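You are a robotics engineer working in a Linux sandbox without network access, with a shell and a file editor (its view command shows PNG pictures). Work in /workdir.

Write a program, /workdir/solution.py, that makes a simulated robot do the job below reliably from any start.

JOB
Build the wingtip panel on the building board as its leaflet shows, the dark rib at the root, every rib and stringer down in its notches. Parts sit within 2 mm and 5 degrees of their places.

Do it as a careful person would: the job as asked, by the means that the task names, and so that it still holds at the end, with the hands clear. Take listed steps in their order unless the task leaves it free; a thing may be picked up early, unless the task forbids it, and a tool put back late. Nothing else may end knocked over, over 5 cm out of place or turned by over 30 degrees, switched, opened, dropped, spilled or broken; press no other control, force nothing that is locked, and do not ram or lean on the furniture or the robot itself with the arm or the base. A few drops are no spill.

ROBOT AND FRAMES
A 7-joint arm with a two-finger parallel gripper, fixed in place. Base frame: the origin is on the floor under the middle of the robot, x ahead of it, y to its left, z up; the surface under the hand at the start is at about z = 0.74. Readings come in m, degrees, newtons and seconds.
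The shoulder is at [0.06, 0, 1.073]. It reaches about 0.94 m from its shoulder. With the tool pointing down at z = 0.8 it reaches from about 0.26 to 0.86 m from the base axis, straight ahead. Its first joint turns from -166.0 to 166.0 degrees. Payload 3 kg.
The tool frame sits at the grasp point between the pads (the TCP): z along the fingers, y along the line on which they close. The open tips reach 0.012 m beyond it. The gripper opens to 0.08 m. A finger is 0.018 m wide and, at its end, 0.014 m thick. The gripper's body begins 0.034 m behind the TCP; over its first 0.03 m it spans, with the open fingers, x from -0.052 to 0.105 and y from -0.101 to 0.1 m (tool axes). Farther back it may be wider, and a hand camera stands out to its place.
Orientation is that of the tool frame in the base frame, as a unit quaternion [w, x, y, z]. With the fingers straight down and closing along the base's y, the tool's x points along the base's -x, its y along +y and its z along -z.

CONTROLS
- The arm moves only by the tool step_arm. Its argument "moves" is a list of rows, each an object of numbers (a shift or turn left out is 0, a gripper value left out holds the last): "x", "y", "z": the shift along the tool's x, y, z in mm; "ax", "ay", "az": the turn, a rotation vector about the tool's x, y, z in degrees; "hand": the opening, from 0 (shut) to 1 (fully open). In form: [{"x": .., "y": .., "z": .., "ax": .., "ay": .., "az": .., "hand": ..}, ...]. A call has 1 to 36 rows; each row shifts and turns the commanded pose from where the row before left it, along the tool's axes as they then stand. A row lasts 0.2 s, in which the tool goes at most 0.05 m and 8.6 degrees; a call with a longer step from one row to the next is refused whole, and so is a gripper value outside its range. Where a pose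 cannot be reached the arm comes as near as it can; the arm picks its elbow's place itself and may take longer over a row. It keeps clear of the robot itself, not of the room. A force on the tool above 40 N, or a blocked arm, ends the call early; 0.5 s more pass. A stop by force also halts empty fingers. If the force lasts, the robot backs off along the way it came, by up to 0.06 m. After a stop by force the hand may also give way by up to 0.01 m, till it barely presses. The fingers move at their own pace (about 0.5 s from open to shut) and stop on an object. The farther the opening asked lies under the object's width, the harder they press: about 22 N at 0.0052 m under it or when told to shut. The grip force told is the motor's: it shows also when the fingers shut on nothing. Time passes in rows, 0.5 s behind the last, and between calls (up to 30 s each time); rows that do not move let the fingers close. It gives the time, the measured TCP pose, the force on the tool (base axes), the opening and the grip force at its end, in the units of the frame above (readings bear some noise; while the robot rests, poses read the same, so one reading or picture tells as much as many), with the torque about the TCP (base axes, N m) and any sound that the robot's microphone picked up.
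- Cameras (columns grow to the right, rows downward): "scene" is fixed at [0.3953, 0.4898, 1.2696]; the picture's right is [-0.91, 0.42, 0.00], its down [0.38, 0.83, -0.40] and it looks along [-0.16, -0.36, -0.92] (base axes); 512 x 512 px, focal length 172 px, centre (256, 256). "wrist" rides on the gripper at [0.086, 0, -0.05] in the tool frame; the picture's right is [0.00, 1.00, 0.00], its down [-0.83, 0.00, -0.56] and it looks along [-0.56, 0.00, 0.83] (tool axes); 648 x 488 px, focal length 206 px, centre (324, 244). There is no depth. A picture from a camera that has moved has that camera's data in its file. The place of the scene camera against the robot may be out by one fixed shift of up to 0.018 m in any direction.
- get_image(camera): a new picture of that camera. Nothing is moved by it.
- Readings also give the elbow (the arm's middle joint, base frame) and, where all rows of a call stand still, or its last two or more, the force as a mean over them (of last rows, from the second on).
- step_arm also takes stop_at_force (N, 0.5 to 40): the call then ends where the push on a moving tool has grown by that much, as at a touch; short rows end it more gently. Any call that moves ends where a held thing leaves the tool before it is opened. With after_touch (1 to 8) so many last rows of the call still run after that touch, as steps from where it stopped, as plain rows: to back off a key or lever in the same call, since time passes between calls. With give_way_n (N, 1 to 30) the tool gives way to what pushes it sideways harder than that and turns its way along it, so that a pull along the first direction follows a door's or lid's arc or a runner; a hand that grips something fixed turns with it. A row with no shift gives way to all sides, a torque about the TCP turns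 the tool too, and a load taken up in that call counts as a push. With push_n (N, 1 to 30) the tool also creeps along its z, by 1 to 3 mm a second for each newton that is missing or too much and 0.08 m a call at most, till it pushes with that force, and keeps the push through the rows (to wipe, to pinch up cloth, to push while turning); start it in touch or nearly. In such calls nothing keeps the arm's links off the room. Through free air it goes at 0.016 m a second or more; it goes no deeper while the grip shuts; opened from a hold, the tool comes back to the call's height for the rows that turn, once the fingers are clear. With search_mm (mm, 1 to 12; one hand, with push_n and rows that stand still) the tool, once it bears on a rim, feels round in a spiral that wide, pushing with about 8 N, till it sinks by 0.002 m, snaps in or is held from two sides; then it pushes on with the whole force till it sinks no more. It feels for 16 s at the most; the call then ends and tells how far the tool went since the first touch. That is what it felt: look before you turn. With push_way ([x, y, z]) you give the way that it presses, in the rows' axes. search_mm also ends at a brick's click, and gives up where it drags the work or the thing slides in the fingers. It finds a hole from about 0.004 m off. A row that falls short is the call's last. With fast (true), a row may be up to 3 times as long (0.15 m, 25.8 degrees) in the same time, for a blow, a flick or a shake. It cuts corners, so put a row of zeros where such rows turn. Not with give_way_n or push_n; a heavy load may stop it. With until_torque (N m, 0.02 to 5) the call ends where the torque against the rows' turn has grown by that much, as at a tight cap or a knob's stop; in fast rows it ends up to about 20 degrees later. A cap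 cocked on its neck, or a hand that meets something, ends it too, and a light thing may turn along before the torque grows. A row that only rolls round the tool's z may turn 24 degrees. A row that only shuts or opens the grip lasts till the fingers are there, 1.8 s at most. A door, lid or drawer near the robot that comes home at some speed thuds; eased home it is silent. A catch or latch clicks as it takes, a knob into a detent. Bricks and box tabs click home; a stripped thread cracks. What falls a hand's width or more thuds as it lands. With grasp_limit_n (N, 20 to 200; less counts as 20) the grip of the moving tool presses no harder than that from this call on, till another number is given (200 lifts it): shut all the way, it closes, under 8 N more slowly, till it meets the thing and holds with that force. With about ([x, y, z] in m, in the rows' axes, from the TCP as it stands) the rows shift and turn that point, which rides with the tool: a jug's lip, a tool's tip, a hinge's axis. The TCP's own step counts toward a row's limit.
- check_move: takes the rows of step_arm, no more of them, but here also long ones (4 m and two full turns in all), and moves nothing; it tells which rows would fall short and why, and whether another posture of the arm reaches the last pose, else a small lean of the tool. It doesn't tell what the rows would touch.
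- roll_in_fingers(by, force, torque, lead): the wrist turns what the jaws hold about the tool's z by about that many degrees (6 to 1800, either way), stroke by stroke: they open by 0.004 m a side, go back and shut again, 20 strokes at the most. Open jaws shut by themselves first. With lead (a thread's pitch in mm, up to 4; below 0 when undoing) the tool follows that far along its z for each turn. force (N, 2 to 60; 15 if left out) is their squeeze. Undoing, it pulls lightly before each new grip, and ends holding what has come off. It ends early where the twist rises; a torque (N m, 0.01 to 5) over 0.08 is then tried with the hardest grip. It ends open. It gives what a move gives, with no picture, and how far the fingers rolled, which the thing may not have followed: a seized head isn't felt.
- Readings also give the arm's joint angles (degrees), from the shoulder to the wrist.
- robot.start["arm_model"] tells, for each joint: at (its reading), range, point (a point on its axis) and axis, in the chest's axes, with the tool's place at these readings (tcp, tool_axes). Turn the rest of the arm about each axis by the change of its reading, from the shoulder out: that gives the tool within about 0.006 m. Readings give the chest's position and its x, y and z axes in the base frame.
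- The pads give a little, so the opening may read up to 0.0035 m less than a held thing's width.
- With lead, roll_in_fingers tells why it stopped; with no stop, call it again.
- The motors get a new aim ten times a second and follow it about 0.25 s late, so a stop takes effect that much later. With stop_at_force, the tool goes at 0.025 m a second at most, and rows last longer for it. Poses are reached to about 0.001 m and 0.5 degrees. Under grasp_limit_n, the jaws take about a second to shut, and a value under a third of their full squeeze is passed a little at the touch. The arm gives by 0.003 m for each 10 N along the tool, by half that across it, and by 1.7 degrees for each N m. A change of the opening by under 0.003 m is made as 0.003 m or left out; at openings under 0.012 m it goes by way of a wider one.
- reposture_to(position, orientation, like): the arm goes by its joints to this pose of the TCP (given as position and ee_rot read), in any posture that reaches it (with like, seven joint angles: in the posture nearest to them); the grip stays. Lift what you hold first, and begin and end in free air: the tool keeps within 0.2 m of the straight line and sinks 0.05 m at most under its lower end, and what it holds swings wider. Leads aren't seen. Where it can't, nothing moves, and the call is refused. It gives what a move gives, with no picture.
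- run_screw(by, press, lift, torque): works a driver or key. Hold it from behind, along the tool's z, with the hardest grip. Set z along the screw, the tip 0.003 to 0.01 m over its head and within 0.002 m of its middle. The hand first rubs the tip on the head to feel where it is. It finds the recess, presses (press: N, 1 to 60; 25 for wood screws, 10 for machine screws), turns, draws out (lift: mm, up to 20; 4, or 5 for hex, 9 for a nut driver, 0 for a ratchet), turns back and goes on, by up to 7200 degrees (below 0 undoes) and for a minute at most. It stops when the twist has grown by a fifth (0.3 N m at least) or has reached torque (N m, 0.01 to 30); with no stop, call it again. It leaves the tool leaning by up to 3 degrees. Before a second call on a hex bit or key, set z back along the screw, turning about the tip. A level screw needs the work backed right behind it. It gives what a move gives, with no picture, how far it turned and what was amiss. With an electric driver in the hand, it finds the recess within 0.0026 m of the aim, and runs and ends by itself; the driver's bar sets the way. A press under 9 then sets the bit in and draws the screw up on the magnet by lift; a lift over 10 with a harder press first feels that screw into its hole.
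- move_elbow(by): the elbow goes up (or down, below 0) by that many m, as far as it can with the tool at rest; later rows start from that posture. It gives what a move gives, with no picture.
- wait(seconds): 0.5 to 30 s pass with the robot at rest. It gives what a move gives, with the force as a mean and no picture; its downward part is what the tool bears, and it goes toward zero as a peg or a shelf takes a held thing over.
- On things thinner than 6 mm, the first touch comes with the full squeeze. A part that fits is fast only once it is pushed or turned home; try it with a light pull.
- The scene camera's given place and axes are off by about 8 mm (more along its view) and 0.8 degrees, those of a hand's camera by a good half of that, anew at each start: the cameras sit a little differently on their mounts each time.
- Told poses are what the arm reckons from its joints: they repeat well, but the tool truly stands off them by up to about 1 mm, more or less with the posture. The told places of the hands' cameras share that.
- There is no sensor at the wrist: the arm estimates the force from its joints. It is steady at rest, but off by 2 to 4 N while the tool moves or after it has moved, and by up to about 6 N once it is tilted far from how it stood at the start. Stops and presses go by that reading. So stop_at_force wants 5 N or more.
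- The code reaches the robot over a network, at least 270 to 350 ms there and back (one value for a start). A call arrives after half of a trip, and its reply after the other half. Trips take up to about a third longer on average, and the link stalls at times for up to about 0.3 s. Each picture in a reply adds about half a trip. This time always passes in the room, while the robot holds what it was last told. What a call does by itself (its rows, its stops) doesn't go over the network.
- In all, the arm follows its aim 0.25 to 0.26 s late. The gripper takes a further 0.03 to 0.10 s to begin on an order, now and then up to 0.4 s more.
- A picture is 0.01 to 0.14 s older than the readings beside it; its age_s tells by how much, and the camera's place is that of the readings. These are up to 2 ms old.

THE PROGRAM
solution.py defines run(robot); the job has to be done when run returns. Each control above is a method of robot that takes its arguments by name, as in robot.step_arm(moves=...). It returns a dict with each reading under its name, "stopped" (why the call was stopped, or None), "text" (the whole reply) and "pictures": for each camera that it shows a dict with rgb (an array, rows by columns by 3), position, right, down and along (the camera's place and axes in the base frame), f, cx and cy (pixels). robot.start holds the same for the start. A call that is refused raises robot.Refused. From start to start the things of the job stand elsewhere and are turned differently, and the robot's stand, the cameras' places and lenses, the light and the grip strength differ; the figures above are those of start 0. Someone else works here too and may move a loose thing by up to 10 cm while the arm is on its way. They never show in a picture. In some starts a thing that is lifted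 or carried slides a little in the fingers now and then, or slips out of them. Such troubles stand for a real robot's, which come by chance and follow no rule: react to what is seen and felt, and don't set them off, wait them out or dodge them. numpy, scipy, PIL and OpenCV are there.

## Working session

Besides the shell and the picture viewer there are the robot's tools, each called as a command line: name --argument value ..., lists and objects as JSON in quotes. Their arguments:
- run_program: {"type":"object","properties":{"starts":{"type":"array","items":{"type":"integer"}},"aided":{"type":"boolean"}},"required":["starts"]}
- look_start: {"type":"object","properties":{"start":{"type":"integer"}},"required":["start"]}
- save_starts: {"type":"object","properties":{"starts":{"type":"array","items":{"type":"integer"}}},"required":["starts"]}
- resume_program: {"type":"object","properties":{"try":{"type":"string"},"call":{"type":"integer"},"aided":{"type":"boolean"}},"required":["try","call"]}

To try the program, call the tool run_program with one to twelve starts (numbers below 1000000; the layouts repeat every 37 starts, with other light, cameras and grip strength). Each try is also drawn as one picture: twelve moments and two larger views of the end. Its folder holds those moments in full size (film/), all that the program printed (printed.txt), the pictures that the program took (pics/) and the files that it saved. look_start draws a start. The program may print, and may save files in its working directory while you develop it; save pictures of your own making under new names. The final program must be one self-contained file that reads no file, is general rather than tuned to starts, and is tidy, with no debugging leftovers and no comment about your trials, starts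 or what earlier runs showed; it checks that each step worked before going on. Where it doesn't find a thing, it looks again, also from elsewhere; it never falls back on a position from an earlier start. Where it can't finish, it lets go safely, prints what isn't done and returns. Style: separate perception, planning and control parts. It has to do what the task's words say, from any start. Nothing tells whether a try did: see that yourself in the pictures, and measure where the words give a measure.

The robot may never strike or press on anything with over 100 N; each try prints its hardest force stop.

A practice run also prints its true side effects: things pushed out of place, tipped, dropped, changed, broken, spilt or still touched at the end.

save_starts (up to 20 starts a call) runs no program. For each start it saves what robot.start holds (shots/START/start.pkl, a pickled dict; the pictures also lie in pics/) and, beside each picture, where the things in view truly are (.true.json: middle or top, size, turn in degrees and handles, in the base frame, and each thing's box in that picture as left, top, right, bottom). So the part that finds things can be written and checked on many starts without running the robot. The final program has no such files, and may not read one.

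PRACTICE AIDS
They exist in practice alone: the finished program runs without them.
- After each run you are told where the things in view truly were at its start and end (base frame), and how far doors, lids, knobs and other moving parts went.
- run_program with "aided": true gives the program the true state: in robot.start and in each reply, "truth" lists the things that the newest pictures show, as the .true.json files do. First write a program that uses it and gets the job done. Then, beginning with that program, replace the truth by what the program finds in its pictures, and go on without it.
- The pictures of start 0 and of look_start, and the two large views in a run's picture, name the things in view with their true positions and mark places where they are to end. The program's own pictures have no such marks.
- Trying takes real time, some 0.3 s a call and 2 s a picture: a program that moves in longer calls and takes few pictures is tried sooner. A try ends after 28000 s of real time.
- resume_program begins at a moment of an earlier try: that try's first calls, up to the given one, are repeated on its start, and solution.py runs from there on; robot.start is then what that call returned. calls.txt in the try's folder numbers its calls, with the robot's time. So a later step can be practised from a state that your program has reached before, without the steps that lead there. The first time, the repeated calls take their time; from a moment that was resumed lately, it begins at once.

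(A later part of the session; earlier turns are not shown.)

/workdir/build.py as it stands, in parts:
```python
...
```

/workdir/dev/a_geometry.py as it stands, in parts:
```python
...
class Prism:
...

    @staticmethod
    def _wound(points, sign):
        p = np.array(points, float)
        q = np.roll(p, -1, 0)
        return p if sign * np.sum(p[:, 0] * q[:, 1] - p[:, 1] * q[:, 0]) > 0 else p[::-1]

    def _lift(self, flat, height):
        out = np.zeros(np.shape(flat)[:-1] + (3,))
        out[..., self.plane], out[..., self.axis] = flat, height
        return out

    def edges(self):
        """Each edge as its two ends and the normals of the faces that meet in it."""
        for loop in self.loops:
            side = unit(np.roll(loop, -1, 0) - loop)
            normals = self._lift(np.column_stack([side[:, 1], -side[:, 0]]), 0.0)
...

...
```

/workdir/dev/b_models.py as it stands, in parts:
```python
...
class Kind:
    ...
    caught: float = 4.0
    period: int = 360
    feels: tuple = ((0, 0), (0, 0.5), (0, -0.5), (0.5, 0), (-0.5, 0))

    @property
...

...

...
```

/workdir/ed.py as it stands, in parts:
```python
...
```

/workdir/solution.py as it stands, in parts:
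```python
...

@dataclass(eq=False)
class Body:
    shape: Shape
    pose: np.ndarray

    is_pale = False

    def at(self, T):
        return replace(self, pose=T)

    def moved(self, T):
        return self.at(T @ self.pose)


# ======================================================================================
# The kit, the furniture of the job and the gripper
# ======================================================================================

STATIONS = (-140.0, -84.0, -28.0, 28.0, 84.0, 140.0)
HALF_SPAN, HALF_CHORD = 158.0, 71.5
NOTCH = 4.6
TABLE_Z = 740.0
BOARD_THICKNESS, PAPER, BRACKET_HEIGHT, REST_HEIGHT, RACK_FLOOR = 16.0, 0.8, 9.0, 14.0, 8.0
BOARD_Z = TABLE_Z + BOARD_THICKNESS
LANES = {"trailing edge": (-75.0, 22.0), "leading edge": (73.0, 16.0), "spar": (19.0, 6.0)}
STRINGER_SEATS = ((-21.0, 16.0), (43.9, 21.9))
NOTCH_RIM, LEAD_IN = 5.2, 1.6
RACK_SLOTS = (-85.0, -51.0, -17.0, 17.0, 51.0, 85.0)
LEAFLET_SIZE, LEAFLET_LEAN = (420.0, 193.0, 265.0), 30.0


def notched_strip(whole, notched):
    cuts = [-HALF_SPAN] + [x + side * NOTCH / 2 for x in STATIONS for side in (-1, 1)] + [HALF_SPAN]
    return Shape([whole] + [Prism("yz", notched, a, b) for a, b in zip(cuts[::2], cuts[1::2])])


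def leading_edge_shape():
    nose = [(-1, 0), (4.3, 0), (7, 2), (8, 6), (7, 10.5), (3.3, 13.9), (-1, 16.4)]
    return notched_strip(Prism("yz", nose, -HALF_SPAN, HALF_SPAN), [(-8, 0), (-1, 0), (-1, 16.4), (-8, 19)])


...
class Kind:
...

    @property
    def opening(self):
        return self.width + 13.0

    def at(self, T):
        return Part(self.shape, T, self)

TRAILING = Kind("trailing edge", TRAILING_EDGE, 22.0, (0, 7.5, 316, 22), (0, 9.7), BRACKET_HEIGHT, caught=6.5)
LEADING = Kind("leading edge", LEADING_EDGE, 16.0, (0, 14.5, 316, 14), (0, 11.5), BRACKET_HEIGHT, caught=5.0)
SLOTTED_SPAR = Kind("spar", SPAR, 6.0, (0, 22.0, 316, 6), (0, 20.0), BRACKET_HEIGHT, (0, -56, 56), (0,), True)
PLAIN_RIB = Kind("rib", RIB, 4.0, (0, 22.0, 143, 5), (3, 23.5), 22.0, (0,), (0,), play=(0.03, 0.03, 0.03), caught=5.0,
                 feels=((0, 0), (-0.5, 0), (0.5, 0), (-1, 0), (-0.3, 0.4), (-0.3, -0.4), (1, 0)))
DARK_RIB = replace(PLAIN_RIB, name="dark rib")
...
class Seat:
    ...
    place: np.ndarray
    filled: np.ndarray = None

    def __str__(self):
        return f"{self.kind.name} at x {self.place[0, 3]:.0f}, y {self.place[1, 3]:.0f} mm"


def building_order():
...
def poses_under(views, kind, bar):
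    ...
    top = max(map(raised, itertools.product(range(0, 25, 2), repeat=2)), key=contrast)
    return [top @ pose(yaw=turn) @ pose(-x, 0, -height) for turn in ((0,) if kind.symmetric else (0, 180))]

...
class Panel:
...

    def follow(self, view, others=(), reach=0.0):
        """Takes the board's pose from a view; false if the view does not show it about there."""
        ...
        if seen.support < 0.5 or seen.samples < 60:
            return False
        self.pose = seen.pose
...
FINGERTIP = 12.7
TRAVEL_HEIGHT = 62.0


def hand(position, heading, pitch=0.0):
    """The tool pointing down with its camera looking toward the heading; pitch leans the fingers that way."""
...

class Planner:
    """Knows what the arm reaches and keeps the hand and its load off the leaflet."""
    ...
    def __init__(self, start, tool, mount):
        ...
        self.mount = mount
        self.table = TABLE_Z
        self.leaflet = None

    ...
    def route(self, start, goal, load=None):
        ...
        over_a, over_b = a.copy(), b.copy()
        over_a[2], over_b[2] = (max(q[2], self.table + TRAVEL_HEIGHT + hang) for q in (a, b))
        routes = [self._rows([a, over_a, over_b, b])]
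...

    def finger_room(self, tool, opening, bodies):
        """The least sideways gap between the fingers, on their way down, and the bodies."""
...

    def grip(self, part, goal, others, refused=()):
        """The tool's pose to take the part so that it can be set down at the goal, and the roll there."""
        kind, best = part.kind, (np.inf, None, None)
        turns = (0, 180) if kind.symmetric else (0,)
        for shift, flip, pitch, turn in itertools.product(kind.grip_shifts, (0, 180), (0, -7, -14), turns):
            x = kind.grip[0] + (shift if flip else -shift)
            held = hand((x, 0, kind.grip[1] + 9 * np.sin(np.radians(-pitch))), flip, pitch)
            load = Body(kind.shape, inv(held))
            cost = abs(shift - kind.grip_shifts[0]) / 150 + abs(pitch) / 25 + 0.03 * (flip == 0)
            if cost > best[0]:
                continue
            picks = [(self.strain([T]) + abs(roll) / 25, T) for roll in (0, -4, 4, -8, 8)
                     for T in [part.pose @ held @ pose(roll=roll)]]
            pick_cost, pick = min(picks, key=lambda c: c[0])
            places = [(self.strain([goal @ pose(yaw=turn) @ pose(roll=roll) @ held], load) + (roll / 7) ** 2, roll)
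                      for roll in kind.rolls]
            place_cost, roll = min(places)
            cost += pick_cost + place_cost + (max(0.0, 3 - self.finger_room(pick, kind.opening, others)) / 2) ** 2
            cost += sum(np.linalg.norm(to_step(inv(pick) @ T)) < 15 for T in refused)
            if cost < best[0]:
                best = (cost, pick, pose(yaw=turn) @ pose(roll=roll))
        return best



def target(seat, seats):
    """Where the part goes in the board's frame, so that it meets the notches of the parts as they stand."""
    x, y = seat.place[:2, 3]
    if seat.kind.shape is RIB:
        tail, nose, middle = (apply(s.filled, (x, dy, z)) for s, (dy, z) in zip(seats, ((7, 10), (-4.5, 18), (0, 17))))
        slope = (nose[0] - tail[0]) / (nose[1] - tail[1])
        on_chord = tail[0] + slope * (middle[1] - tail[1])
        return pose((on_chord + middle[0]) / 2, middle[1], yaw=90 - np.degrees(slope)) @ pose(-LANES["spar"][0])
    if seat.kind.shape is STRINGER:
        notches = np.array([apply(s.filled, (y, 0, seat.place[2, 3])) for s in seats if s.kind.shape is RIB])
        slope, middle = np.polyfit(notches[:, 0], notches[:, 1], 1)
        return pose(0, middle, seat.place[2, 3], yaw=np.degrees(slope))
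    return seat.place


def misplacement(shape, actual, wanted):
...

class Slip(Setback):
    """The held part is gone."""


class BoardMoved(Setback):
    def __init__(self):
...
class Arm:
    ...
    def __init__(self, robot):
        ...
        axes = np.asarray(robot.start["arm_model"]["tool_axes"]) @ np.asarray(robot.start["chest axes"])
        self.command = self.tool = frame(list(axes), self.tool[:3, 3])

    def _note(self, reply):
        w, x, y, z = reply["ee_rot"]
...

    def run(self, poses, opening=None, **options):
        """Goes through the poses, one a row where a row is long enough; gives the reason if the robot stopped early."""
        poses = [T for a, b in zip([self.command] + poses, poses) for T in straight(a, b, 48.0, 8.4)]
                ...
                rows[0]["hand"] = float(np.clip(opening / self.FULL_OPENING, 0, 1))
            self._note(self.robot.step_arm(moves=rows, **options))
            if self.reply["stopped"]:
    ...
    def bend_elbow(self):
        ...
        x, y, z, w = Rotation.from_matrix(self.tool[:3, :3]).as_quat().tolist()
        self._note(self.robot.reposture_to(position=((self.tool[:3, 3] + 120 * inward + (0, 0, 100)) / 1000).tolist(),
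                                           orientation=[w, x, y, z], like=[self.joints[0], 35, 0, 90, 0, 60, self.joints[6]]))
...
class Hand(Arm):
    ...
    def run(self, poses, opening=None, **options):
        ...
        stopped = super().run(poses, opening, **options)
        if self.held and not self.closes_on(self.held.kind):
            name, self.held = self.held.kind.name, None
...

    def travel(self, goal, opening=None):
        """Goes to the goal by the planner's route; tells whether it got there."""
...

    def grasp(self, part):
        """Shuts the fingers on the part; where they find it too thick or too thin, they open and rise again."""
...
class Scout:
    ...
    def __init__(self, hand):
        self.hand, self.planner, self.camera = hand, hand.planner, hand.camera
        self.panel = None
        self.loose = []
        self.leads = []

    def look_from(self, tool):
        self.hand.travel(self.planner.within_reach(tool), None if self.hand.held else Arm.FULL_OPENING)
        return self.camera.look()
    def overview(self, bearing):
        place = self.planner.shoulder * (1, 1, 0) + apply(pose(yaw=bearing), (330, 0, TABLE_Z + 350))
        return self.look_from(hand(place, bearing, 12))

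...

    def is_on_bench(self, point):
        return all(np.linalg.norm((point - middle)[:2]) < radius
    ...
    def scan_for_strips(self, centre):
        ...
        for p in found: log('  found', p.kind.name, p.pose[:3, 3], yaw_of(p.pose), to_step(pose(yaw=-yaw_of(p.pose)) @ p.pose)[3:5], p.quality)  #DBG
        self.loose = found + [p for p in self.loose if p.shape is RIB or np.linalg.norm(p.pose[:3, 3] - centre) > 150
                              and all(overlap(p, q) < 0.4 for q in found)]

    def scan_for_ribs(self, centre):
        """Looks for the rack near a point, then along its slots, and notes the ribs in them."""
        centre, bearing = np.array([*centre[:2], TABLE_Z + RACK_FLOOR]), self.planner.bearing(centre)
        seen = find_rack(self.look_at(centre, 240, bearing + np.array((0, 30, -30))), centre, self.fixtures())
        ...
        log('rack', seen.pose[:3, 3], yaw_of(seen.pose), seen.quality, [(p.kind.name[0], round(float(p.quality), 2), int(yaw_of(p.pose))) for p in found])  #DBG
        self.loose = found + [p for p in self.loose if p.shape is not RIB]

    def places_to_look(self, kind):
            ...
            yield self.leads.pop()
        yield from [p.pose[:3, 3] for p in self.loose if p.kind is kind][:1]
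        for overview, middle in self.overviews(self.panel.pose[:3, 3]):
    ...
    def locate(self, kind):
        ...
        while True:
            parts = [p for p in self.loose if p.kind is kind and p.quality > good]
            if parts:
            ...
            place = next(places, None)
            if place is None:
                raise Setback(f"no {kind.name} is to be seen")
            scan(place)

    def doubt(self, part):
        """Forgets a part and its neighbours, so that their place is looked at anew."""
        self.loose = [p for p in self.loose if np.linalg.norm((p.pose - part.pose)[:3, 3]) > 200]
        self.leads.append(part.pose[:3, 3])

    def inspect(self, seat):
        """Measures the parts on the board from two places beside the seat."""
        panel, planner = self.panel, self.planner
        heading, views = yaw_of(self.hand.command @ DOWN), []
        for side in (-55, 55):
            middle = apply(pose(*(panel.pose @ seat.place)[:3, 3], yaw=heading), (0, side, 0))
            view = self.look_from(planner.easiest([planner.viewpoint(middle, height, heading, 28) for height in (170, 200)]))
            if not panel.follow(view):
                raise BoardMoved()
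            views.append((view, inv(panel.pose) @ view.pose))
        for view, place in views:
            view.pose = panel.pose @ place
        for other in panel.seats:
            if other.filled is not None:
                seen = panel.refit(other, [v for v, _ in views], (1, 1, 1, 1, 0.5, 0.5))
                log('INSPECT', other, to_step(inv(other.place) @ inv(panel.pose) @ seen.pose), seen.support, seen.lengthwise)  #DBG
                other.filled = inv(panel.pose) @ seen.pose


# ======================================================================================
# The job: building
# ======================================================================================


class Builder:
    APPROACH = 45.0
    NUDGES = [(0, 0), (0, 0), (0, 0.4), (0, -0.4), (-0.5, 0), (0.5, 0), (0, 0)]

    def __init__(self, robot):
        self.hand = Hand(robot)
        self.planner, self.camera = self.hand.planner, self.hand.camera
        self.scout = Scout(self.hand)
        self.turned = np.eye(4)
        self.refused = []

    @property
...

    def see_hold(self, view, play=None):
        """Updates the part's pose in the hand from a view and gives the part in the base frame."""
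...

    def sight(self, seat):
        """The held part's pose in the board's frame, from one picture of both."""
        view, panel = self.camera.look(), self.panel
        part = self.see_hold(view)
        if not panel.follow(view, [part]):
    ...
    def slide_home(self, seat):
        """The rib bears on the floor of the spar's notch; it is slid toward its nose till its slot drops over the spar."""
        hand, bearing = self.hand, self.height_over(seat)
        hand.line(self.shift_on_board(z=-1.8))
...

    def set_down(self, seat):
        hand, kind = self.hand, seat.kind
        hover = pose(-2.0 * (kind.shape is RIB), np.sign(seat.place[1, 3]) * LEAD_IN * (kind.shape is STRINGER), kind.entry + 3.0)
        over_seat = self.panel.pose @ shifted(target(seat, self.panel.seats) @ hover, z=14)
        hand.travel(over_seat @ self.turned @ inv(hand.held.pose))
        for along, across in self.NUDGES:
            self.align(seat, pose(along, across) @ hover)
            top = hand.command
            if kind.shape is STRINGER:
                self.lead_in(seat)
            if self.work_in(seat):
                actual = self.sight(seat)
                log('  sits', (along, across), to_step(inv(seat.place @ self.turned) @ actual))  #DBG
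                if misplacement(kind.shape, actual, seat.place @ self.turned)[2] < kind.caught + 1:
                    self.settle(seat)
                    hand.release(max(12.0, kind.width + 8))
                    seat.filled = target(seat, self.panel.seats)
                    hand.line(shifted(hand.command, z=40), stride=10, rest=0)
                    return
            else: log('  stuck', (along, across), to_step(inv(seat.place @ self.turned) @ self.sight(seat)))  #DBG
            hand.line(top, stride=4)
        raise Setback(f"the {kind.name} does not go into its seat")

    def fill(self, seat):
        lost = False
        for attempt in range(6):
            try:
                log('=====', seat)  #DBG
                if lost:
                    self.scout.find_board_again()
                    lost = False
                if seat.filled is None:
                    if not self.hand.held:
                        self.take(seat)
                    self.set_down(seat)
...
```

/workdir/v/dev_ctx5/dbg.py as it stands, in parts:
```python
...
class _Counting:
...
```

```bash
cd /workdir; cat > /tmp/e.py <<'EOF'
from ed import *
# ---------------- models
sub(B,'''    period: int = 360
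''','''    period: int = 360
    overhang: float = 18.5
''')
sub(B,'(0, 11.5), BRACKET_HEIGHT, caught=5.0)','(0, 11.5), BRACKET_HEIGHT, caught=5.0, overhang=12.0)')
sub(B,'''play=(0.03, 0.03, 0.03), caught=5.0,
''','''play=(0.03, 0.03, 0.03), caught=5.0, overhang=20.5,
''')
sub(B,'''    @property
    def opening(self):
        return self.width + 13.0

''','')
sub(B,'''    filled: np.ndarray = None

''','''    filled: np.ndarray = None
    is_checked: bool = False
    tries: int = 0
    faults: int = 0

''')
# ---------------- panel
sub(D,'''    def follow(self, view,''','''    def is_free(self, seat):
        """Whether nothing sits in the notches of this seat's part."""
        return all(other.filled is None for other in self.seats if seat in self.bearers(other))

    def follow(self, view,''')
# ---------------- planning
sub(E,'''def hand(position, heading, pitch=0.0):''','''def tool_pose(position, heading, pitch=0.0):''')
s=open(E).read(); import re
s=re.sub(r'(?<![\w.])hand\(', 'tool_pose(', s); open(E,'w').write(s)
sub(E,'''class Planner:''','''@dataclass
class Grip:
    """hold: the tool's pose in the part's unrolled frame.  width: the part's, between the fingers.  room: the least gap
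    beside the fingers.  turned: how the part is turned against its seat as it goes in."""
    cost: float
    hold: np.ndarray = None
    width: float = 0.0
    opening: float = 0.0
    room: float = 0.0
    turned: np.ndarray = None


def finger_room(tool, opening, bodies):
    """The least gap between the fingers, on their way down, and the bodies."""
    tips = apply(tool, [(x, side * (opening / 2 + y), FINGERTIP) for x in (-9, 9) for y in (0, 14) for side in (-1, 1)])
    if any(b.shape.contains(apply(inv(b.pose), tips)).any() for b in bodies if not isinstance(b, Part)):
        return -5.0
    x, y, z = np.vstack([apply(inv(tool) @ b.pose, b.shape.points) for b in bodies]).T
    thickness = 14 + np.clip(-4 - z, 0, 16) * 0.75
    outside = np.max([np.abs(x) - 9, np.abs(y) - opening / 2 - thickness, opening / 2 - np.abs(y), z - FINGERTIP + 1.0], 0)
    return outside.min()


def crowding(room):
    return (max(0.0, 3 - room) / 2) ** 2


def perch(held, board):
    """The tool's pose to let go of a part that it holds on its side: tipped over the board's near edge, foot outward,
    so that it sinks onto its foot."""
    tool = max((pose(roll=PERCH_ROLL) @ tool_pose((0, 0, 0), heading) for heading in (0, 180)), key=lambda T: (T @ held.pose)[1, 2])
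    part = apply(tool @ held.pose, held.shape.points)
    middle = apply(tool, held.middle)
    half = np.abs(apply(held.pose, held.shape.points)[:, 1]).max() + 4
    tips = apply(tool, [(0, side * (half + y), FINGERTIP) for y in range(0, 15, 2) for side in (-1, 1)])
    edge = part[:, 1].min() + held.kind.overhang
    _, y, z = np.vstack([part, tips]).T
    return board @ pose(-middle[0], NEAR_EDGE - edge, np.max(np.where(y > edge, 0, -BOARD_THICKNESS) - z) + 0.5) @ tool


def leans_on(part, board):
    """Whether the part stands aslant on the table with its top against the board's near edge."""
    local = inv(board @ pose(y=NEAR_EDGE)) @ part.pose
    x, y, z = apply(local, part.shape.points).T
    return (UPRIGHT < abs(lean_of(local)) < 72 and abs(local[0, 0]) > 0.95 and local[1, 2] > 0 and abs(x.mean()) < 120
            and z.min() < 4 - BOARD_THICKNESS and y.max() > -2)


def foot_push(part, board):
    """The tool's poses, on the table, before and after it pushes a leaning part's foot toward the board."""
    x, y, _ = apply(inv(board) @ part.pose, part.shape.points).T
    return [board @ tool_pose(((x.min() + x.max()) / 2, place - 9, FINGERTIP - BOARD_THICKNESS), 90)
            for place in (y.min() - 7, NEAR_EDGE - part.kind.width - 3)]


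class Planner:''')
sub(E,'''TRAVEL_HEIGHT = 62.0
''','''TRAVEL_HEIGHT = 62.0
UPRIGHT = 28.0
PERCH_ROLL = 20.0
''')
sub(E,'''        self.table = TABLE_Z
''','')
sub(E,'self.table + TRAVEL_HEIGHT','TABLE_Z + TRAVEL_HEIGHT')
cut(E,'    def finger_room(self','def target(seat','''    def grip(self, part, goal, others, refused=()):
        """The grip on the sides of an upright part that lets it be set down at the goal."""
        kind, stance, best = part.kind, unrolled(part.pose), Grip(np.inf)
        opening = kind.width + 13 + 2 * part.shape.high[2] * abs(np.sin(np.radians(lean_of(part.pose))))
        shifts, rises = kind.grip_shifts, (0,)
        if part.is_stray:
            shifts, rises = (*shifts, *np.linspace(-0.6, 0.6, 8) * part.shape.high[0]), (0, 2, 4.5, 6.6, 10)
        for rise, shift, flip, pitch, turn in itertools.product(rises, shifts, (0, 180), (0, -7, -14), kind.turns):
            x, z = kind.grip[0] + (shift if flip else -shift), kind.grip[1] + rise + 9 * np.sin(np.radians(-pitch))
            bite = part.shape.points[np.abs(part.shape.points[:, 0] - x) < 7, 2].max() - z + FINGERTIP
            cost = abs(shift - shifts[0]) / 150 + abs(pitch) / 25 + 0.03 * (flip == 0) + part.is_stray * (3 / max(bite - 2, 0.1)) ** 2
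            if cost > best.cost:
                continue
            held = tool_pose((x, 0, z), flip, pitch)
            pick_cost, hold = min(((self.strain([stance @ T]) + abs(roll) / 25, T)
                                   for roll in (0, -4, 4, -8, 8) for T in [pose(roll=roll) @ held]), key=lambda c: c[0])
            place_cost, turned = min(((self.strain([goal @ T @ held], Body(kind.shape, inv(held))) + (roll / 7) ** 2, T)
                                      for roll in kind.rolls for T in [pose(yaw=turn) @ pose(roll=roll)]), key=lambda c: c[0])
            room = finger_room(stance @ hold, opening, others)
            if part.is_stray:
                room = min(room, finger_room(goal @ turned @ held, kind.width + 8, [p for p in others if isinstance(p, Part)]))
            cost += pick_cost + place_cost + crowding(room) + sum(np.linalg.norm(to_step(inv(stance @ hold) @ T)) < 15 for T in refused)
            if cost < best.cost:
                best = Grip(cost, hold, kind.width, opening, room, turned)
        return best

    def pinch(self, part, board, others):
        """The grip on a part as it lies, low down on whichever sides it shows, that lets it be perched on the board."""
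        stance, best = unrolled(part.pose), Grip(np.inf)
        points = apply(inv(stance) @ part.pose, part.shape.points)
        for x, flip, gap in itertools.product(np.linspace(-0.7, 0.7, 15) * part.shape.high[0], (0, 180), (5.0, 2.5)):
            _, y, z = points[np.abs(points[:, 0] - x) < 9].T
            hold = tool_pose((x, (y.min() + y.max()) / 2, z.min() + FINGERTIP + 0.8), flip)
            held, opening = part.moved(inv(stance @ hold)), np.ptp(y) + 2 * gap
            room = finger_room(stance @ hold, opening, others)
            cost = (self.strain([stance @ hold]) + self.strain([perch(held, board)], held) + crowding(room)
                    + abs(x) / 200 + 1 / gap - np.ptp(y) / 10)
            if cost < best.cost:
                best = Grip(cost, hold, np.ptp(y), opening, room, np.eye(4))
        return best


''')
sub(B,'''    def at(self, T):
        return Part(self.shape, T, self)''','''    @property
    def turns(self):
        return (0, 180) if self.symmetric else (0,)

    def at(self, T):
        return Part(self.shape, T, self)''')
sub(D,'for turn in ((0,) if kind.symmetric else (0, 180))]','for turn in ((0,) if kind.symmetric else (0, 180))]')
s=open(E).read().rstrip('\n')+'''


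def is_in_place(seat, actual):
    """Whether a part at this pose in the board's frame sits as it should.  A reading that keeps coming out a little off is
    given some more slack."""
    off = misplacement(seat.kind.shape, actual, seat.place)
    return bool(np.all(off < np.array((1.6, 1.8, 1.9)) + 0.2 * seat.faults)) and abs(lean_of(actual)) < 4.5 + seat.faults
'''
open(E,'w').write(s)
# ---------------- control
sub(F,'''class Slip(Setback):
    """The held part is gone."""
''','''class Slip(Setback):
    def __init__(self, part):
        super().__init__(f"the {part.kind.name} has slipped out of the fingers")
        self.part = part
''')
sub(F,'self._note(self.robot.step_arm(moves=rows, **options))','self._call(self.robot.step_arm, moves=rows, **options)')
sub(F,'''    def run(self, poses, opening=None, **options):
        """Goes through''','''    def _call(self, control, **arguments):
        try:
            self._note(control(**arguments))
        except self.robot.Refused as refusal:
            self.command = self.tool
            raise Setback(f"the robot refused a move: {refusal}") from None

    def run(self, poses, opening=None, **options):
        """Goes through''')
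cut(F,'        self._note(self.robot.reposture_to(','        self.command = self.tool\n\n    def picture','''        self._call(self.robot.reposture_to, position=((self.tool[:3, 3] + 120 * inward + (0, 0, 100)) / 1000).tolist(),
                   orientation=[w, x, y, z], like=[self.joints[0], 35, 0, 90, 0, 60, self.joints[6]])
''')
cut(F,'        if self.held and not self.closes_on','    def travel(','''        if self.held and (self.opening < 1.8 or "left the tool" in (stopped or "")):
            part, self.held = self.held.moved(self.tool), None
            raise Slip(part)
        if stopped and "stop_at_force" not in options:
            raise Setback(f"the arm was stopped: {stopped}")
        return stopped

''')
cut(F,'    def grasp(self','', '''    def rise(self, height=40.0, stride=10.0):
        self.line(shifted(self.command, z=height), stride, rest=0)

    def grasp(self, part, grip):
        """Shuts the fingers on the part; where they find it too thick or too thin, they open and rise again."""
        self.set_opening(0)
        log('  shut', self.opening, grip.width, self.force)  #DBG
        width, lean = self.opening + 1.0, abs(lean_of(part.pose))
        if lean < 75 and abs(width - part.kind.width) < 2.2:
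            self.held = part.at(between_pads(inv(self.tool) @ unrolled(part.pose)))
        elif lean > UPRIGHT and abs(width - grip.width) < 4.5:
            self.held = part.moved(inv(self.tool))
        else:
            self.set_opening(max(grip.opening, self.opening + 6))
            self.rise()
        return self.held is not None

    def holds_upright(self):
        return abs(lean_of(DOWN @ self.held.pose)) < 10

    def release(self):
        """Lets the held part go and rises; gives the part where it was let go."""
        part, self.held = self.held.moved(self.tool), None
        self.set_opening(max(12.0, self.opening + 9))
        self.rise()
        return part
''')
# ---------------- scout
sub(G,'return self.look_from(hand(place, bearing, 12))','return self.look_from(tool_pose(place, bearing, 12))')
sub(G,'''        self.panel = None
        self.loose = []
        self.leads = []
''','''        self.panel = None
        self.rack = []
        self.loose = []
        self.leads = []
        self.missed = {}
''')
sub(G,'''    def is_on_bench(''','''    def around(self, part):
        """The other things that may be near a part."""
        return self.panel.bodies() + self.rack + [p for p in self.loose if p is not part and p.quality > 0]

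    def strays(self, kind):
        return [p for p in self.loose if p.is_stray and p.kind is kind]

    def note_stray(self, part):
        self.loose.append(replace(part, quality=0.0, is_stray=True))
        return self.loose[-1]

    def note_found(self, found, is_outdated):
        """Puts newly found parts in the place of those that they are or that are outdated."""
        self.loose = found + [p for p in self.loose if (p.is_stray or not is_outdated(p))
                              and all(overlap(p, q) < 0.4 or p.is_stray and p.kind is not q.kind for q in found)]

    def is_on_bench(''')
cut(G,'        self.loose = found + [p for p in self.loose if p.shape is RIB or','\n\n    def scan_for_ribs','''        self.note_found(found, lambda p: p.shape is not RIB and np.linalg.norm(p.pose[:3, 3] - centre) < 150)''')
sub(G,'''        self.loose = found + [p for p in self.loose if p.shape is not RIB]''','''        self.rack = [Body(RACK, seen.pose)]
        self.note_found(found, lambda p: p.shape is RIB)''')
sub(G,'for p in self.loose if p.kind is kind][:1]','for p in self.loose if p.kind is kind and not p.is_stray][:1]')
sub(G,'if p.kind is kind and p.quality > good]','if p.kind is kind and p.quality > good and not p.is_stray]')
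sub(G,'''            if place is None:
''','''            if place is None:
                if kind in self.missed:
                    self.note_stray(self.missed.pop(kind))
''')
cut(G,'    def doubt(self','\n\n# =====','''    def doubt(self, part):
        """Forgets a part and its neighbours, so that their place is looked at anew."""
        if not part.is_stray:
            self.loose = [p for p in self.loose if p.is_stray or np.linalg.norm(p.middle - part.middle) > 200]
            self.leads.append(part.middle)
            self.missed[part.kind] = part

    def recover(self, stray, hints):
        """Looks for a stray from several sides and ever more widely, then closely; tells whether it was found."""
        centre, bearing = (*stray.middle[:2], TABLE_Z + REST_HEIGHT), self.planner.bearing(stray.middle)
        others = self.around(stray)
        for height, turn, reach, swing in ((210, 70, 30, 12), (240, -70, 110, 40), (320, 70, 220, 60)):
            views = [self.look_at(centre, height + 30, bearing + np.array((0, 30, -30))),
                     self.look_at(centre, height, bearing + np.array((turn, -turn)))]
            found = find_fallen(views, stray, others, reach, swing, hints)
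            log('fallen?', reach, found.kind.name, found.middle, yaw_of(found.pose), lean_of(found.pose), found.quality)  #DBG
            if found.quality > 0.5:
                views = [self.look_at(found.middle, 150, yaw_of(found.pose) + side + np.array((0, 180)), (25, 35)) for side in (50, -50)]
                seen = fit_fallen(views, found, others, 4)
                log('  close', found.at(seen.pose).middle, yaw_of(seen.pose), lean_of(seen.pose), seen.pose[2, 0] * 57.3, seen.support, seen.lengthwise)  #DBG
                if seen.quality > 0.6:
                    stray.pose, stray.quality = seen.pose, seen.quality
                    return True
        stray.quality = 0.0
        return False

    def look_at_board(self, tools):
        """Views from these poses, placed by the board as they show it."""
        panel, views = self.panel, []
        for tool in tools:
            view = self.look_from(tool)
            if not panel.follow(view):
                raise BoardMoved()
            views.append((view, inv(panel.pose) @ view.pose))
        for view, place in views:
            view.pose = panel.pose @ place
        return [view for view, _ in views]

    def inspect(self, seat=None):
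        """Measures the parts on the board, from beside one seat or else from all along it; gives the seats that are amiss."""
        panel, planner = self.panel, self.planner
        if seat:
            heading = yaw_of(self.hand.command @ DOWN)
            spots = apply(pose(*(panel.pose @ seat.place)[:3, 3], yaw=heading), [(0, -55, 0), (0, 55, 0)])
        else:
            heading, spots = planner.bearing(panel.pose[:3, 3]), apply(panel.pose, [(x, 0, 0) for x in (-115, 0, 115)])
        views = self.look_at_board([planner.easiest([planner.viewpoint(spot, height, heading, 28) for height in (170, 200)])
                                    for spot in spots])
        amiss = []
        for other in panel.seats:
            if other.filled is not None:
                seen = panel.refit(other, views, (1, 1, 1, 1, 0.5, 0.5))
                log('INSPECT', other, to_step(inv(other.place) @ inv(panel.pose) @ seen.pose), seen.support, seen.lengthwise, seen.samples, misplacement(other.kind.shape, inv(panel.pose) @ seen.pose, other.place), 'J' * (seat in (None, other)))  #DBG
                if seen.support > 0.55 and seen.samples > 40:
                    other.filled = inv(panel.pose) @ seen.pose
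                if seat in (None, other) and not (seen.support > 0.55 and is_in_place(other, other.filled)):
                    amiss.append(other)
        return amiss
''')
# ---------------- builder
cut(G,'class Builder:','    def see_hold(','''class Fetcher:
    """Gets the part for a seat into the hand, upright."""

    APPROACH = 45.0

    def __init__(self, hand, scout):
        self.hand, self.scout, self.planner = hand, scout, hand.planner
        self.refused = []
        self.grip = self.taken_at = None

    def fetch(self, seat):
        """A stray comes first.  Tells whether the hand holds a part; it does not if a stray has fallen into the seat."""
        scout = self.scout
        strays = scout.strays(seat.kind)
        if not any(self.retrieve(stray, seat) for stray in strays):
            lacking = sum(s.kind is seat.kind and s.filled is None for s in scout.panel.seats)
            if len(strays) >= lacking and all(stray.quality > 0 for stray in strays):
                raise Setback(f"the fallen {seat.kind.name} is not to be had")
            part = scout.locate(seat.kind)
            self.take(part, self.planner.grip(part, scout.panel.pose @ seat.place, scout.around(part), self.refused))
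        return self.hand.held is not None

    def retrieve(self, stray, seat):
        """Takes a stray; one that lies on its side is first stood up against the board's edge.  Where the fingers lack room,
        it is left for later."""
        scout, planner, board = self.scout, self.planner, self.scout.panel.pose
        for _ in range(6):
            if not scout.recover(stray, [board @ seat.place]):
                return False
            for turn in seat.kind.turns:
                if is_in_place(seat, inv(board) @ stray.pose @ pose(yaw=turn)):
                    seat.filled = inv(board) @ stray.pose @ pose(yaw=turn)
                    scout.loose.remove(stray)
                    return True
            if leans_on(stray, board):
                self.push_upright(stray)
                continue
            if abs(lean_of(stray.pose)) < UPRIGHT:
                grip = planner.grip(stray, board @ seat.place, scout.around(stray), self.refused)
            else:
                grip = planner.pinch(stray, board, scout.around(stray))
            if grip.room < -0.5 and seat.tries <= PATIENCE:
                log('no room', grip.room)  #DBG
                return False
            self.take(stray, grip)
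            if self.hand.holds_upright():
                return True
            stray = self.put_down(perch(self.hand.held, board))
        return False

    def take(self, part, grip):
        """Looks at the part from just over it, takes it and lifts it."""
        hand, scout, name = self.hand, self.scout, part.kind.name
        log('grip', grip.cost, to_step(grip.hold @ DOWN), to_step(grip.turned), grip.opening, grip.room)  #DBG
        pick = unrolled(part.pose) @ grip.hold
        if not hand.travel(shifted(pick, z=self.APPROACH), grip.opening):
            self.refused.append(pick)
            raise Setback(f"the arm does not reach the {name} this way")
        seen = fit_below(hand.camera.look(), part, scout.around(part))
        log('  near', to_step(inv(part.pose) @ seen.pose), seen.support, seen.lengthwise, seen.samples)  #DBG
        if seen.support < 0.65 or seen.quality < 0.55:
            scout.doubt(part)
            raise Setback(f"the {name} is no longer where it was seen")
        pick = unrolled(seen.pose) @ grip.hold
        is_flat = abs(lean_of(seen.pose)) > UPRIGHT
        pick = shifted(pick, z=-2.0 if is_flat else max(0.0, TABLE_Z + FINGERTIP + 1.2 - pick[2, 3]))
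        hand.line(shifted(pick, z=25), rest=0)
        touched = hand.touch(pick, stride=4, force=8)
        log('  down', touched, to_step(inv(pick) @ hand.tool), hand.force)  #DBG
        if touched and is_flat:
            hand.rise(0.8)
        if not hand.grasp(part.at(seen.pose), grip):
            scout.doubt(part)
            raise Setback(f"the fingers did not close on the {name}")
        scout.loose.remove(part)
        scout.missed.pop(part.kind, None)
        self.grip, self.taken_at = grip, hand.command
        hand.rise(25, stride=8)
        if hand.holds_upright():
            hand.see_hold(hand.camera.look(), scout.panel.parts(), (1.0, 0.7, 1.5) if part.shape is RIB else (1.0, *part.kind.play[1:]))

    def put_down(self, tool):
        """Lets the held part go at this pose of the tool, or where it meets something just over it; gives it as a stray."""
        self.hand.travel(shifted(tool, z=12))
        touched = self.hand.touch(tool, stride=2, force=6)
        log('  put down', touched, to_step(inv(tool) @ self.hand.tool))  #DBG
        return self.scout.note_stray(self.hand.release())

    def push_upright(self, part):
        """Pushes the foot of a part that leans on the board's edge toward it, with the sides of both fingers."""
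        hand = self.hand
        before, after = foot_push(part, self.scout.panel.pose)
        hand.travel(shifted(before, z=10), 60.0)
        hand.touch(shifted(before, z=-2), stride=2, force=6)
        hand.rise(1.2)
        touched = hand.touch(shifted(after, z=hand.command[2, 3] - after[2, 3]), stride=2, force=8)
        log('  pushed', touched, to_step(inv(after) @ hand.tool))  #DBG
        hand.line(hand.command @ pose(x=6), stride=3, rest=0)
        hand.rise()


class Setter:
    """Sets the held part into its seat."""

    NUDGES = [(0, 0), (0, 0), (0, 0.4), (0, -0.4), (-0.6, 0), (0.6, 0), (-1.2, 0), (1.2, 0)]

    def __init__(self, hand, panel, turned):
        self.hand, self.panel, self.turned = hand, panel, turned

''')
s=open(G).read(); i=s.index('    def see_hold('); j=s.index('    def sight(')
open(G,'w').write(s[:i]+s[j:])
sub(F,'''    def holds_upright(self):''','''    def see_hold(self, view, others, play=None):
        """Updates the part's pose in the hand from a view and gives the part in the base frame."""
        part = self.held.moved(view.tool)
        seen = fit_held(view, part, others, play or part.kind.play)
        log('  hold' if not play else '  HOLD', to_step(inv(part.pose) @ seen.pose), seen.support, seen.lengthwise, self.opening)  #DBG
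        self.held.pose = inv(view.tool) @ seen.pose
        return part.at(seen.pose)

    def holds_upright(self):''')
sub(G,'''        view, panel = self.camera.look(), self.panel
        part = self.see_hold(view)''','''        view, panel = self.hand.camera.look(), self.panel
        part = self.hand.see_hold(view, panel.parts())''')
sub(G,'hand, bearing = self.hand, self.height_over(seat)','hand = self.hand')
cut(G,'    def set_down(self','','''    def set_down(self, seat):
        """Tells whether the part went in and was let go.  If not, it is still held, just over the seat."""
        hand, kind = self.hand, seat.kind
        hover = pose(-2.0 * (kind.shape is RIB), np.sign(seat.place[1, 3]) * LEAD_IN * (kind.shape is STRINGER), kind.entry + 3.0)
        over_seat = self.panel.pose @ shifted(target(seat, self.panel.seats) @ hover, z=14)
        if not hand.travel(over_seat @ self.turned @ inv(hand.held.pose)):
            raise OutOfReach(f"the arm does not reach the seat with this grip on the {kind.name}")
        for along, across in self.NUDGES:
            self.align(seat, pose(along, across) @ hover)
            top = hand.command
            if kind.shape is STRINGER:
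                self.lead_in(seat)
            if self.work_in(seat):
                actual = self.sight(seat)
                log('  sits', (along, across), to_step(inv(seat.place @ self.turned) @ actual))  #DBG
                if misplacement(kind.shape, actual, seat.place @ self.turned)[2] < kind.caught + 1:
                    self.settle(seat)
                    seat.filled = target(seat, self.panel.seats)
                    hand.release()
                    return True
            else: log('  stuck', (along, across), to_step(inv(seat.place @ self.turned) @ self.sight(seat)))  #DBG
            hand.line(top, stride=4)
        return False


PATIENCE = 4


class Builder:
    """Fills the seats in the leaflet's order and checks each."""

    def __init__(self, robot):
        self.hand = Hand(robot)
        self.scout = Scout(self.hand)
        self.fetcher = Fetcher(self.hand, self.scout)
        self.has_lost_board = False

    def next_seat(self):
        """The first seat that can be worked on; one that keeps failing waits for the others, and in the end is given up."""
        panel = self.scout.panel
        ready = [s for s in panel.seats
                 if not s.is_checked and s.tries < 3 * PATIENCE and all(b.filled is not None for b in panel.bearers(s))]
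        held = [s for s in ready if self.hand.held and s.kind is self.hand.held.kind]
        return min(held or ready, key=lambda s: s.tries // PATIENCE, default=None)

    def fill(self, seat):
        hand, fetcher = self.hand, self.fetcher
        if hand.held and not (hand.held.kind is seat.kind and hand.holds_upright()):
            fetcher.put_down(fetcher.taken_at)
        if hand.held or fetcher.fetch(seat):
            if not Setter(hand, self.scout.panel, fetcher.grip.turned).set_down(seat):
                fetcher.put_down(shifted(hand.command, z=-seat.kind.entry))
                raise Setback(f"the {seat.kind.name} does not go into its seat")

    def check(self, seat):
        """Inspects the seat's part, and after the last one all parts.  One that is amiss is to be set anew."""
        scout, panel = self.scout, self.scout.panel
        amiss = scout.inspect(seat)
        if not amiss and all(s.is_checked or s is seat for s in panel.seats):
            amiss = scout.inspect()
        seat.is_checked = True
        for other in amiss:
            print(f"the {other} does not sit as it should")
            log('AMISS', other)  #DBG
            other.is_checked, other.faults = False, other.faults + 1
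            if panel.is_free(other):
                scout.note_stray(other.kind.at(panel.pose @ other.filled))
                other.filled = None

    def work_on(self, seat):
        seat.tries += 1
        log('=====', seat)  #DBG
        try:
            if self.has_lost_board:
                self.scout.find_board_again()
                self.has_lost_board = False
            if seat.filled is None:
                self.fill(seat)
            self.check(seat)
        except Setback as setback:
            print(setback)
            log('SETBACK', setback)  #DBG
            self.has_lost_board |= isinstance(setback, BoardMoved)
            if isinstance(setback, Slip):
                log('SLIP at', self.hand.tool[:3, 3], (inv(self.scout.panel.pose) @ self.hand.tool)[:3, 3])  #DBG
                self.scout.note_stray(setback.part)

    def build(self):
        """Builds as much as it can and gives the seats that are not done."""
        self.scout.survey()
        while seat := self.next_seat():
            self.work_on(seat)
        if self.hand.held:
            self.fetcher.put_down(self.fetcher.taken_at)
        return [seat for seat in self.scout.panel.seats if not seat.is_checked]


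def run(robot):
    try:
        undone = ", ".join(map(str, Builder(robot).build()))
        print(f"not done: {undone}" if undone else "the panel is built")
    except Setback as setback:
        print(f"the panel is not built: {setback}")
''')
sub(G,'''            raise OutOfReach(f"the arm does not reach the seat with this grip on the {kind.name}")''','''            return False''')
sub(G,'''If not, it is still held, just over the seat."""''','''If not, it is still held over the seat."""''')
EOF
PYTHONPATH=. python3 /tmp/e.py; sed -i 's/rack=getattr(s,.rack.,None) and s.rack.pose/rack=[r.pose for r in s.rack]/' dev/dbg.py; python3 build.py dbg.py; python3 -m pyflakes solution.py 2>/dev/null | head; grep -n "hand(" solution.py | grep -v "self.hand" | head; grep -n "kind.opening\|\.sides" solution.py | head
```

```text
105:        self.sides = np.vstack([np.roll(p, -1, 0) - p for p in self.loops])
135:            share = rel[..., 1] / self.sides[:, 1]
136:            spans = (rel[..., 1] >= 0) != (rel[..., 1] >= self.sides[:, 1])
137:            return np.sum(spans & (share * self.sides[:, 0] > rel[..., 0]), 1) % 2 == 1
155:                det = run[..., 0] * self.sides[:, 1] - run[..., 1] * self.sides[:, 0]
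156:                s = (rel[..., 0] * self.sides[:, 1] - rel[..., 1] * self.sides[:, 0]) / det
```

```bash
cd /workdir; cat > /tmp/e.py <<'EOF'
from ed import *
cut(G,'    def set_down(self','        for along, across in self.NUDGES','''    @staticmethod
    def hover(seat):
        """The offset from its target at which a part begins to go down."""
        kind = seat.kind
        return pose(-2.0 * (kind.shape is RIB), np.sign(seat.place[1, 3]) * LEAD_IN * (kind.shape is STRINGER), kind.entry + 3.0)

    def approach(self, seat):
        """Tells whether the arm got the part over its seat."""
        over_seat = self.panel.pose @ shifted(target(seat, self.panel.seats) @ self.hover(seat), z=14)
        return self.hand.travel(over_seat @ self.turned @ inv(self.hand.held.pose))

    def insert(self, seat):
        """Tells whether the part went in and was let go.  If not, it is still held just over the seat."""
        hand, kind = self.hand, seat.kind
''')
sub(G,'self.align(seat, pose(along, across) @ hover)','self.align(seat, pose(along, across) @ self.hover(seat))')
sub(G,'''            if not Setter(hand, self.scout.panel, fetcher.grip.turned).set_down(seat):
''','''            setter = Setter(hand, self.scout.panel, fetcher.grip.turned)
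            if not setter.approach(seat):
                fetcher.refused.append(fetcher.taken_at)
                fetcher.put_down(fetcher.taken_at)
                raise Setback(f"the arm does not reach the seat with this grip on the {seat.kind.name}")
            if not setter.insert(seat):
''')
sub(G,'''        self.hand.travel(shifted(tool, z=12))
''','''        if not self.hand.travel(shifted(tool, z=12)):
            raise Setback("the arm does not reach the place to put the part down")
''')
sub('/workdir/dev/dbg.py',"len(k['moves'])>=5 and","len(k['moves'])>=_DROP[0][2] and")
sub('/workdir/dev/dbg.py',"share,width=_DROP[0]","share,width,_=_DROP[0]")
EOF
PYTHONPATH=. python3 /tmp/e.py; cat > dev/e9.py <<'EOF'
_PLAN={}; _CUR=[None]
_work,_approach,_rise,_insert,_next=Builder.work_on,Setter.approach,Hand.rise,Setter.insert,Builder.next_seat
def _w(self,seat):
    _CUR[0]=self.scout.panel.seats.index(seat); _B[0]=self; _work(self,seat)
def _a(self,seat):
    m=_PLAN.get(_CUR[0])
    if m and m[0]=='carry': del _PLAN[_CUR[0]]; _DROP[0]=(m[1],self.hand.opening+1,5); log('INJECT',m)
    return _approach(self,seat)
def _r(self,height=40.0,stride=10.0):
    m=_PLAN.get(_CUR[0])
    if m and m[0]=='lift' and self.held and height==25: del _PLAN[_CUR[0]]; _DROP[0]=(0.99,self.opening+1,2); height=12+25*m[1]; log('INJECT',m)
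    return _rise(self,height,stride)
def _n(self):
    s=_next(self)
    return s if s and self.scout.panel.seats.index(s)<=_PLAN['last'] and s.tries<MAXTRIES else None
Builder.work_on,Setter.approach,Hand.rise,Builder.next_seat=_w,_a,_r,_n
_run0=run
def run(robot):
    rng=np.random.default_rng(int(abs(robot.start['position'][1])*1e5)+SEED)
    _PLAN.update(PLAN(rng)); log('PLAN',_PLAN); _run0(robot)
EOF
cat > dev/e9a.py <<'EOF'
SEED=1; MAXTRIES=6
def PLAN(rng):
    mode=lambda: (str(rng.choice(['carry','carry','lift'])),float(min(rng.random()*1.1,0.999)))
    return {3:mode(),4:mode(),'last':4}
EOF
python3 build.py e9a.py e9.py dbg.py
```

```text
(no output)
```

run_program --starts '[32,33,34,35]'

```text
start 32: the program ran to its end; ended at 318 s after 161 calls; force stops 0; side effects: none; picture: runs/030_start32/film.png
truly, at the start (base frame, m): building board middle [0.464, 0.508, 0.752], turned -50.0 degrees; leading edge strip middle [0.588, 0.287, 0.763], turned 44.0 degrees; trailing edge strip middle [0.62, 0.255, 0.759], turned 44.0 degrees; slotted spar middle [0.783, 0.207, 0.751], turned -118.0 degrees; dark root rib middle [0.153, 0.641, 0.763], turned -38.0 degrees; wing rib middle [0.099, 0.683, 0.763], turned -38.0 degrees; wing rib middle [0.072, 0.704, 0.763], turned -38.0 degrees; wing rib middle [0.126, 0.662, 0.763], turned -38.0 degrees; wing rib middle [0.179, 0.62, 0.763], turned -38.0 degrees; wing rib middle [0.206, 0.6, 0.763], turned -38.0 degrees; square stringer middle [0.648, 0.226, 0.757], turned 44.0 degrees; square stringer middle [0.671, 0.203, 0.757], turned 44.0 degrees; rib holder middle [0.139, 0.652, 0.747], turned -38.0 degrees
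truly, at the end (base frame, m): building board middle [0.464, 0.508, 0.752], turned -50.0 degrees; leading edge strip middle [0.521, 0.555, 0.765], turned -50.0 degrees; trailing edge strip middle [0.407, 0.461, 0.761], turned -50.0 degrees; slotted spar middle [0.479, 0.521, 0.767], turned -50.0 degrees; dark root rib middle [0.214, 0.654, 0.764], turned -30.0 degrees; wing rib middle [0.099, 0.683, 0.763], turned -38.0 degrees; wing rib middle [0.072, 0.704, 0.763], turned -38.0 degrees; wing rib middle [0.126, 0.662, 0.763], turned -38.0 degrees; wing rib middle [0.176, 0.623, 0.763], turned -38.0 degrees; wing rib middle [0.206, 0.6, 0.763], turned -38.0 degrees; square stringer middle [0.648, 0.226, 0.757], turned 44.0 degrees; square stringer middle [0.671, 0.203, 0.757], turned 44.0 degrees; strip rest middle [0.641, 0.234, 0.751], turned 44.0 degrees
the dark rib has slipped out of the fingers
the arm was stopped: stopped in row 1: the arm was blocked (arm near the robot's body); the commanded pose is now the measured one
the arm was stopped: stopped in row 1: the arm was blocked (arm near the robot's body); the commanded pose is now the measured one
the arm was stopped: stopped in row 1: the arm was blocked (arm near the robot's body); the commanded pose is now the measured one
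the arm does not reach the rib this way
the arm does not reach the rib this way
the arm does not reach the rib this way
the arm does not reach the rib this way
not done: dark rib at x -140, y 0 mm, rib at x -84, y 0 mm, rib at x -28, y 0 mm, rib at x 28, y 0 mm, rib at x 84, y 0 mm, rib at x 140, y 0 mm, stringer at x 0, y -21 mm, stringer at x 0, y 44 mm

start 33: the program ran to its end; ended at 367 s after 215 calls; force stops 0; side effects: none; picture: runs/030_start33/film.png
truly, at the start (base frame, m): building board middle [0.488, 0.555, 0.752], turned -46.0 degrees; leading edge strip middle [0.771, 0.197, 0.749], turned 47.0 degrees; trailing edge strip middle [0.683, 0.329, 0.759], turned 45.0 degrees; slotted spar middle [0.76, 0.253, 0.765], turned 45.0 degrees; dark root rib middle [0.239, 0.738, 0.763], turned -49.0 degrees; wing rib middle [0.194, 0.789, 0.763], turned -49.0 degrees; wing rib middle [0.172, 0.815, 0.763], turned -49.0 degrees; wing rib middle [0.217, 0.763, 0.763], turned -49.0 degrees; wing rib middle [0.261, 0.712, 0.763], turned -49.0 degrees; wing rib middle [0.284, 0.687, 0.763], turned -49.0 degrees; square stringer middle [0.711, 0.301, 0.757], turned 45.0 degrees; square stringer middle [0.735, 0.277, 0.757], turned 45.0 degrees; strip rest middle [0.704, 0.308, 0.751], turned 45.0 degrees
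truly, at the end (base frame, m): building board middle [0.488, 0.555, 0.752], turned -46.0 degrees; leading edge strip middle [0.541, 0.607, 0.765], turned -46.0 degrees; trailing edge strip middle [0.435, 0.504, 0.766], turned -45.0 degrees; slotted spar middle [0.502, 0.569, 0.767], turned 134.0 degrees; dark root rib middle [0.391, 0.657, 0.771], turned -46.0 degrees; wing rib middle [0.194, 0.789, 0.763], turned -49.0 degrees; wing rib middle [0.344, 0.693, 0.742], turned -30.0 degrees; wing rib middle [0.217, 0.763, 0.763], turned -49.0 degrees; wing rib middle [0.261, 0.712, 0.763], turned -49.0 degrees; wing rib middle [0.43, 0.617, 0.771], turned -46.0 degrees; square stringer middle [0.712, 0.301, 0.757], turned 45.0 degrees; square stringer middle [0.735, 0.277, 0.757], turned 45.0 degrees; leaflet middle [0.684, 0.682, 0.873], turned -47.0 degrees; rib holder middle [0.228, 0.751, 0.747], turned -49.0 degrees; strip rest middle [0.705, 0.308, 0.751], turned 45.0 degrees
the dark rib has slipped out of the fingers
the rib has slipped out of the fingers
not done: rib at x -28, y 0 mm, rib at x 28, y 0 mm, rib at x 84, y 0 mm, rib at x 140, y 0 mm, stringer at x 0, y -21 mm, stringer at x 0, y 44 mm

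start 34: the program ran to its end; ended at 516 s after 273 calls; force stops 1, the hardest at 40 N; side effects: none; picture: runs/030_start34/film.png
truly, at the start (base frame, m): building board middle [0.364, 0.478, 0.752], turned -53.0 degrees; leading edge strip middle [0.557, 0.277, 0.763], turned 46.0 degrees; trailing edge strip middle [0.589, 0.246, 0.759], turned 46.0 degrees; slotted spar middle [0.666, 0.17, 0.765], turned 46.0 degrees; dark root rib middle [0.152, 0.732, 0.763], turned -12.0 degrees; wing rib middle [0.085, 0.746, 0.763], turned -12.0 degrees; wing rib middle [0.052, 0.753, 0.763], turned -12.0 degrees; wing rib middle [0.118, 0.739, 0.763], turned -12.0 degrees; wing rib middle [0.185, 0.725, 0.763], turned -12.0 degrees; wing rib middle [0.218, 0.719, 0.763], turned -12.0 degrees; square stringer middle [0.618, 0.218, 0.757], turned 46.0 degrees; square stringer middle [0.641, 0.195, 0.757], turned 46.0 degrees
truly, at the end (base frame, m): building board middle [0.364, 0.478, 0.752], turned -53.0 degrees; leading edge strip middle [0.423, 0.522, 0.765], turned -53.0 degrees; trailing edge strip middle [0.305, 0.433, 0.761], turned -53.0 degrees; slotted spar middle [0.38, 0.489, 0.767], turned 127.0 degrees; dark root rib middle [0.281, 0.59, 0.771], turned -53.0 degrees; wing rib middle [0.085, 0.746, 0.763], turned -12.0 degrees; wing rib middle [0.314, 0.545, 0.771], turned -53.0 degrees; wing rib middle [0.118, 0.739, 0.763], turned -12.0 degrees; wing rib middle [0.184, 0.726, 0.763], turned -11.0 degrees; wing rib middle [0.222, 0.718, 0.763], turned -12.0 degrees; square stringer middle [0.618, 0.218, 0.757], turned 46.0 degrees; square stringer middle [0.642, 0.195, 0.757], turned 46.0 degrees; rib holder middle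 [0.135, 0.736, 0.747], turned -12.0 degrees; leaflet middle [0.475, 0.74, 0.873], turned -44.0 degrees
the dark rib has slipped out of the fingers
the rib is no longer where it was seen
the rib has slipped out of the fingers
not done: rib at x -28, y 0 mm, rib at x 28, y 0 mm, rib at x 84, y 0 mm, rib at x 140, y 0 mm, stringer at x 0, y -21 mm, stringer at x 0, y 44 mm

start 35: the program ran to its end; ended at 486 s after 259 calls; force stops 0; side effects: none; picture: runs/030_start35/film.png
truly, at the start (base frame, m): building board middle [0.309, 0.496, 0.752], turned -47.0 degrees; leading edge strip middle [0.511, 0.319, 0.763], turned 60.0 degrees; trailing edge strip middle [0.55, 0.297, 0.759], turned 60.0 degrees; slotted spar middle [0.643, 0.244, 0.765], turned 60.0 degrees; dark root rib middle [0.088, 0.721, 0.763], turned -51.0 degrees; wing rib middle [0.045, 0.773, 0.763], turned -51.0 degrees; wing rib middle [0.023, 0.799, 0.763], turned -51.0 degrees; wing rib middle [0.066, 0.747, 0.763], turned -51.0 degrees; wing rib middle [0.11, 0.694, 0.763], turned -51.0 degrees; wing rib middle [0.131, 0.668, 0.763], turned -51.0 degrees; square stringer middle [0.584, 0.277, 0.757], turned 60.0 degrees; square stringer middle [0.613, 0.261, 0.757], turned 60.0 degrees; rib holder middle [0.077, 0.734, 0.747], turned -51.0 degrees
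truly, at the end (base frame, m): building board middle [0.309, 0.496, 0.752], turned -47.0 degrees; leading edge strip middle [0.363, 0.547, 0.765], turned -47.0 degrees; trailing edge strip middle [0.255, 0.445, 0.761], turned -47.0 degrees; slotted spar middle [0.323, 0.51, 0.767], turned 133.0 degrees; dark root rib middle [0.213, 0.598, 0.771], turned -46.0 degrees; wing rib middle [0.252, 0.557, 0.771], turned -46.0 degrees; wing rib middle [0.023, 0.799, 0.763], turned -51.0 degrees; wing rib middle [0.066, 0.747, 0.763], turned -51.0 degrees; wing rib middle [0.109, 0.694, 0.763], turned -51.0 degrees; wing rib middle [0.131, 0.668, 0.763], turned -51.0 degrees; square stringer middle [0.584, 0.277, 0.757], turned 60.0 degrees; square stringer middle [0.613, 0.261, 0.757], turned 60.0 degrees; leaflet middle [0.468, 0.675, 0.873], turned -45.0 degrees; rib holder middle [0.077, 0.734, 0.747], turned -51.0 degrees; strip rest middle [0.576, 0.282, 0.751], turned 60.0 degrees
the dark rib has slipped out of the fingers
the fallen dark rib is not to be had
the rib has slipped out of the fingers
not done: rib at x -28, y 0 mm, rib at x 28, y 0 mm, rib at x 84, y 0 mm, rib at x 140, y 0 mm, stringer at x 0, y -21 mm, stringer at x 0, y 44 mm
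```

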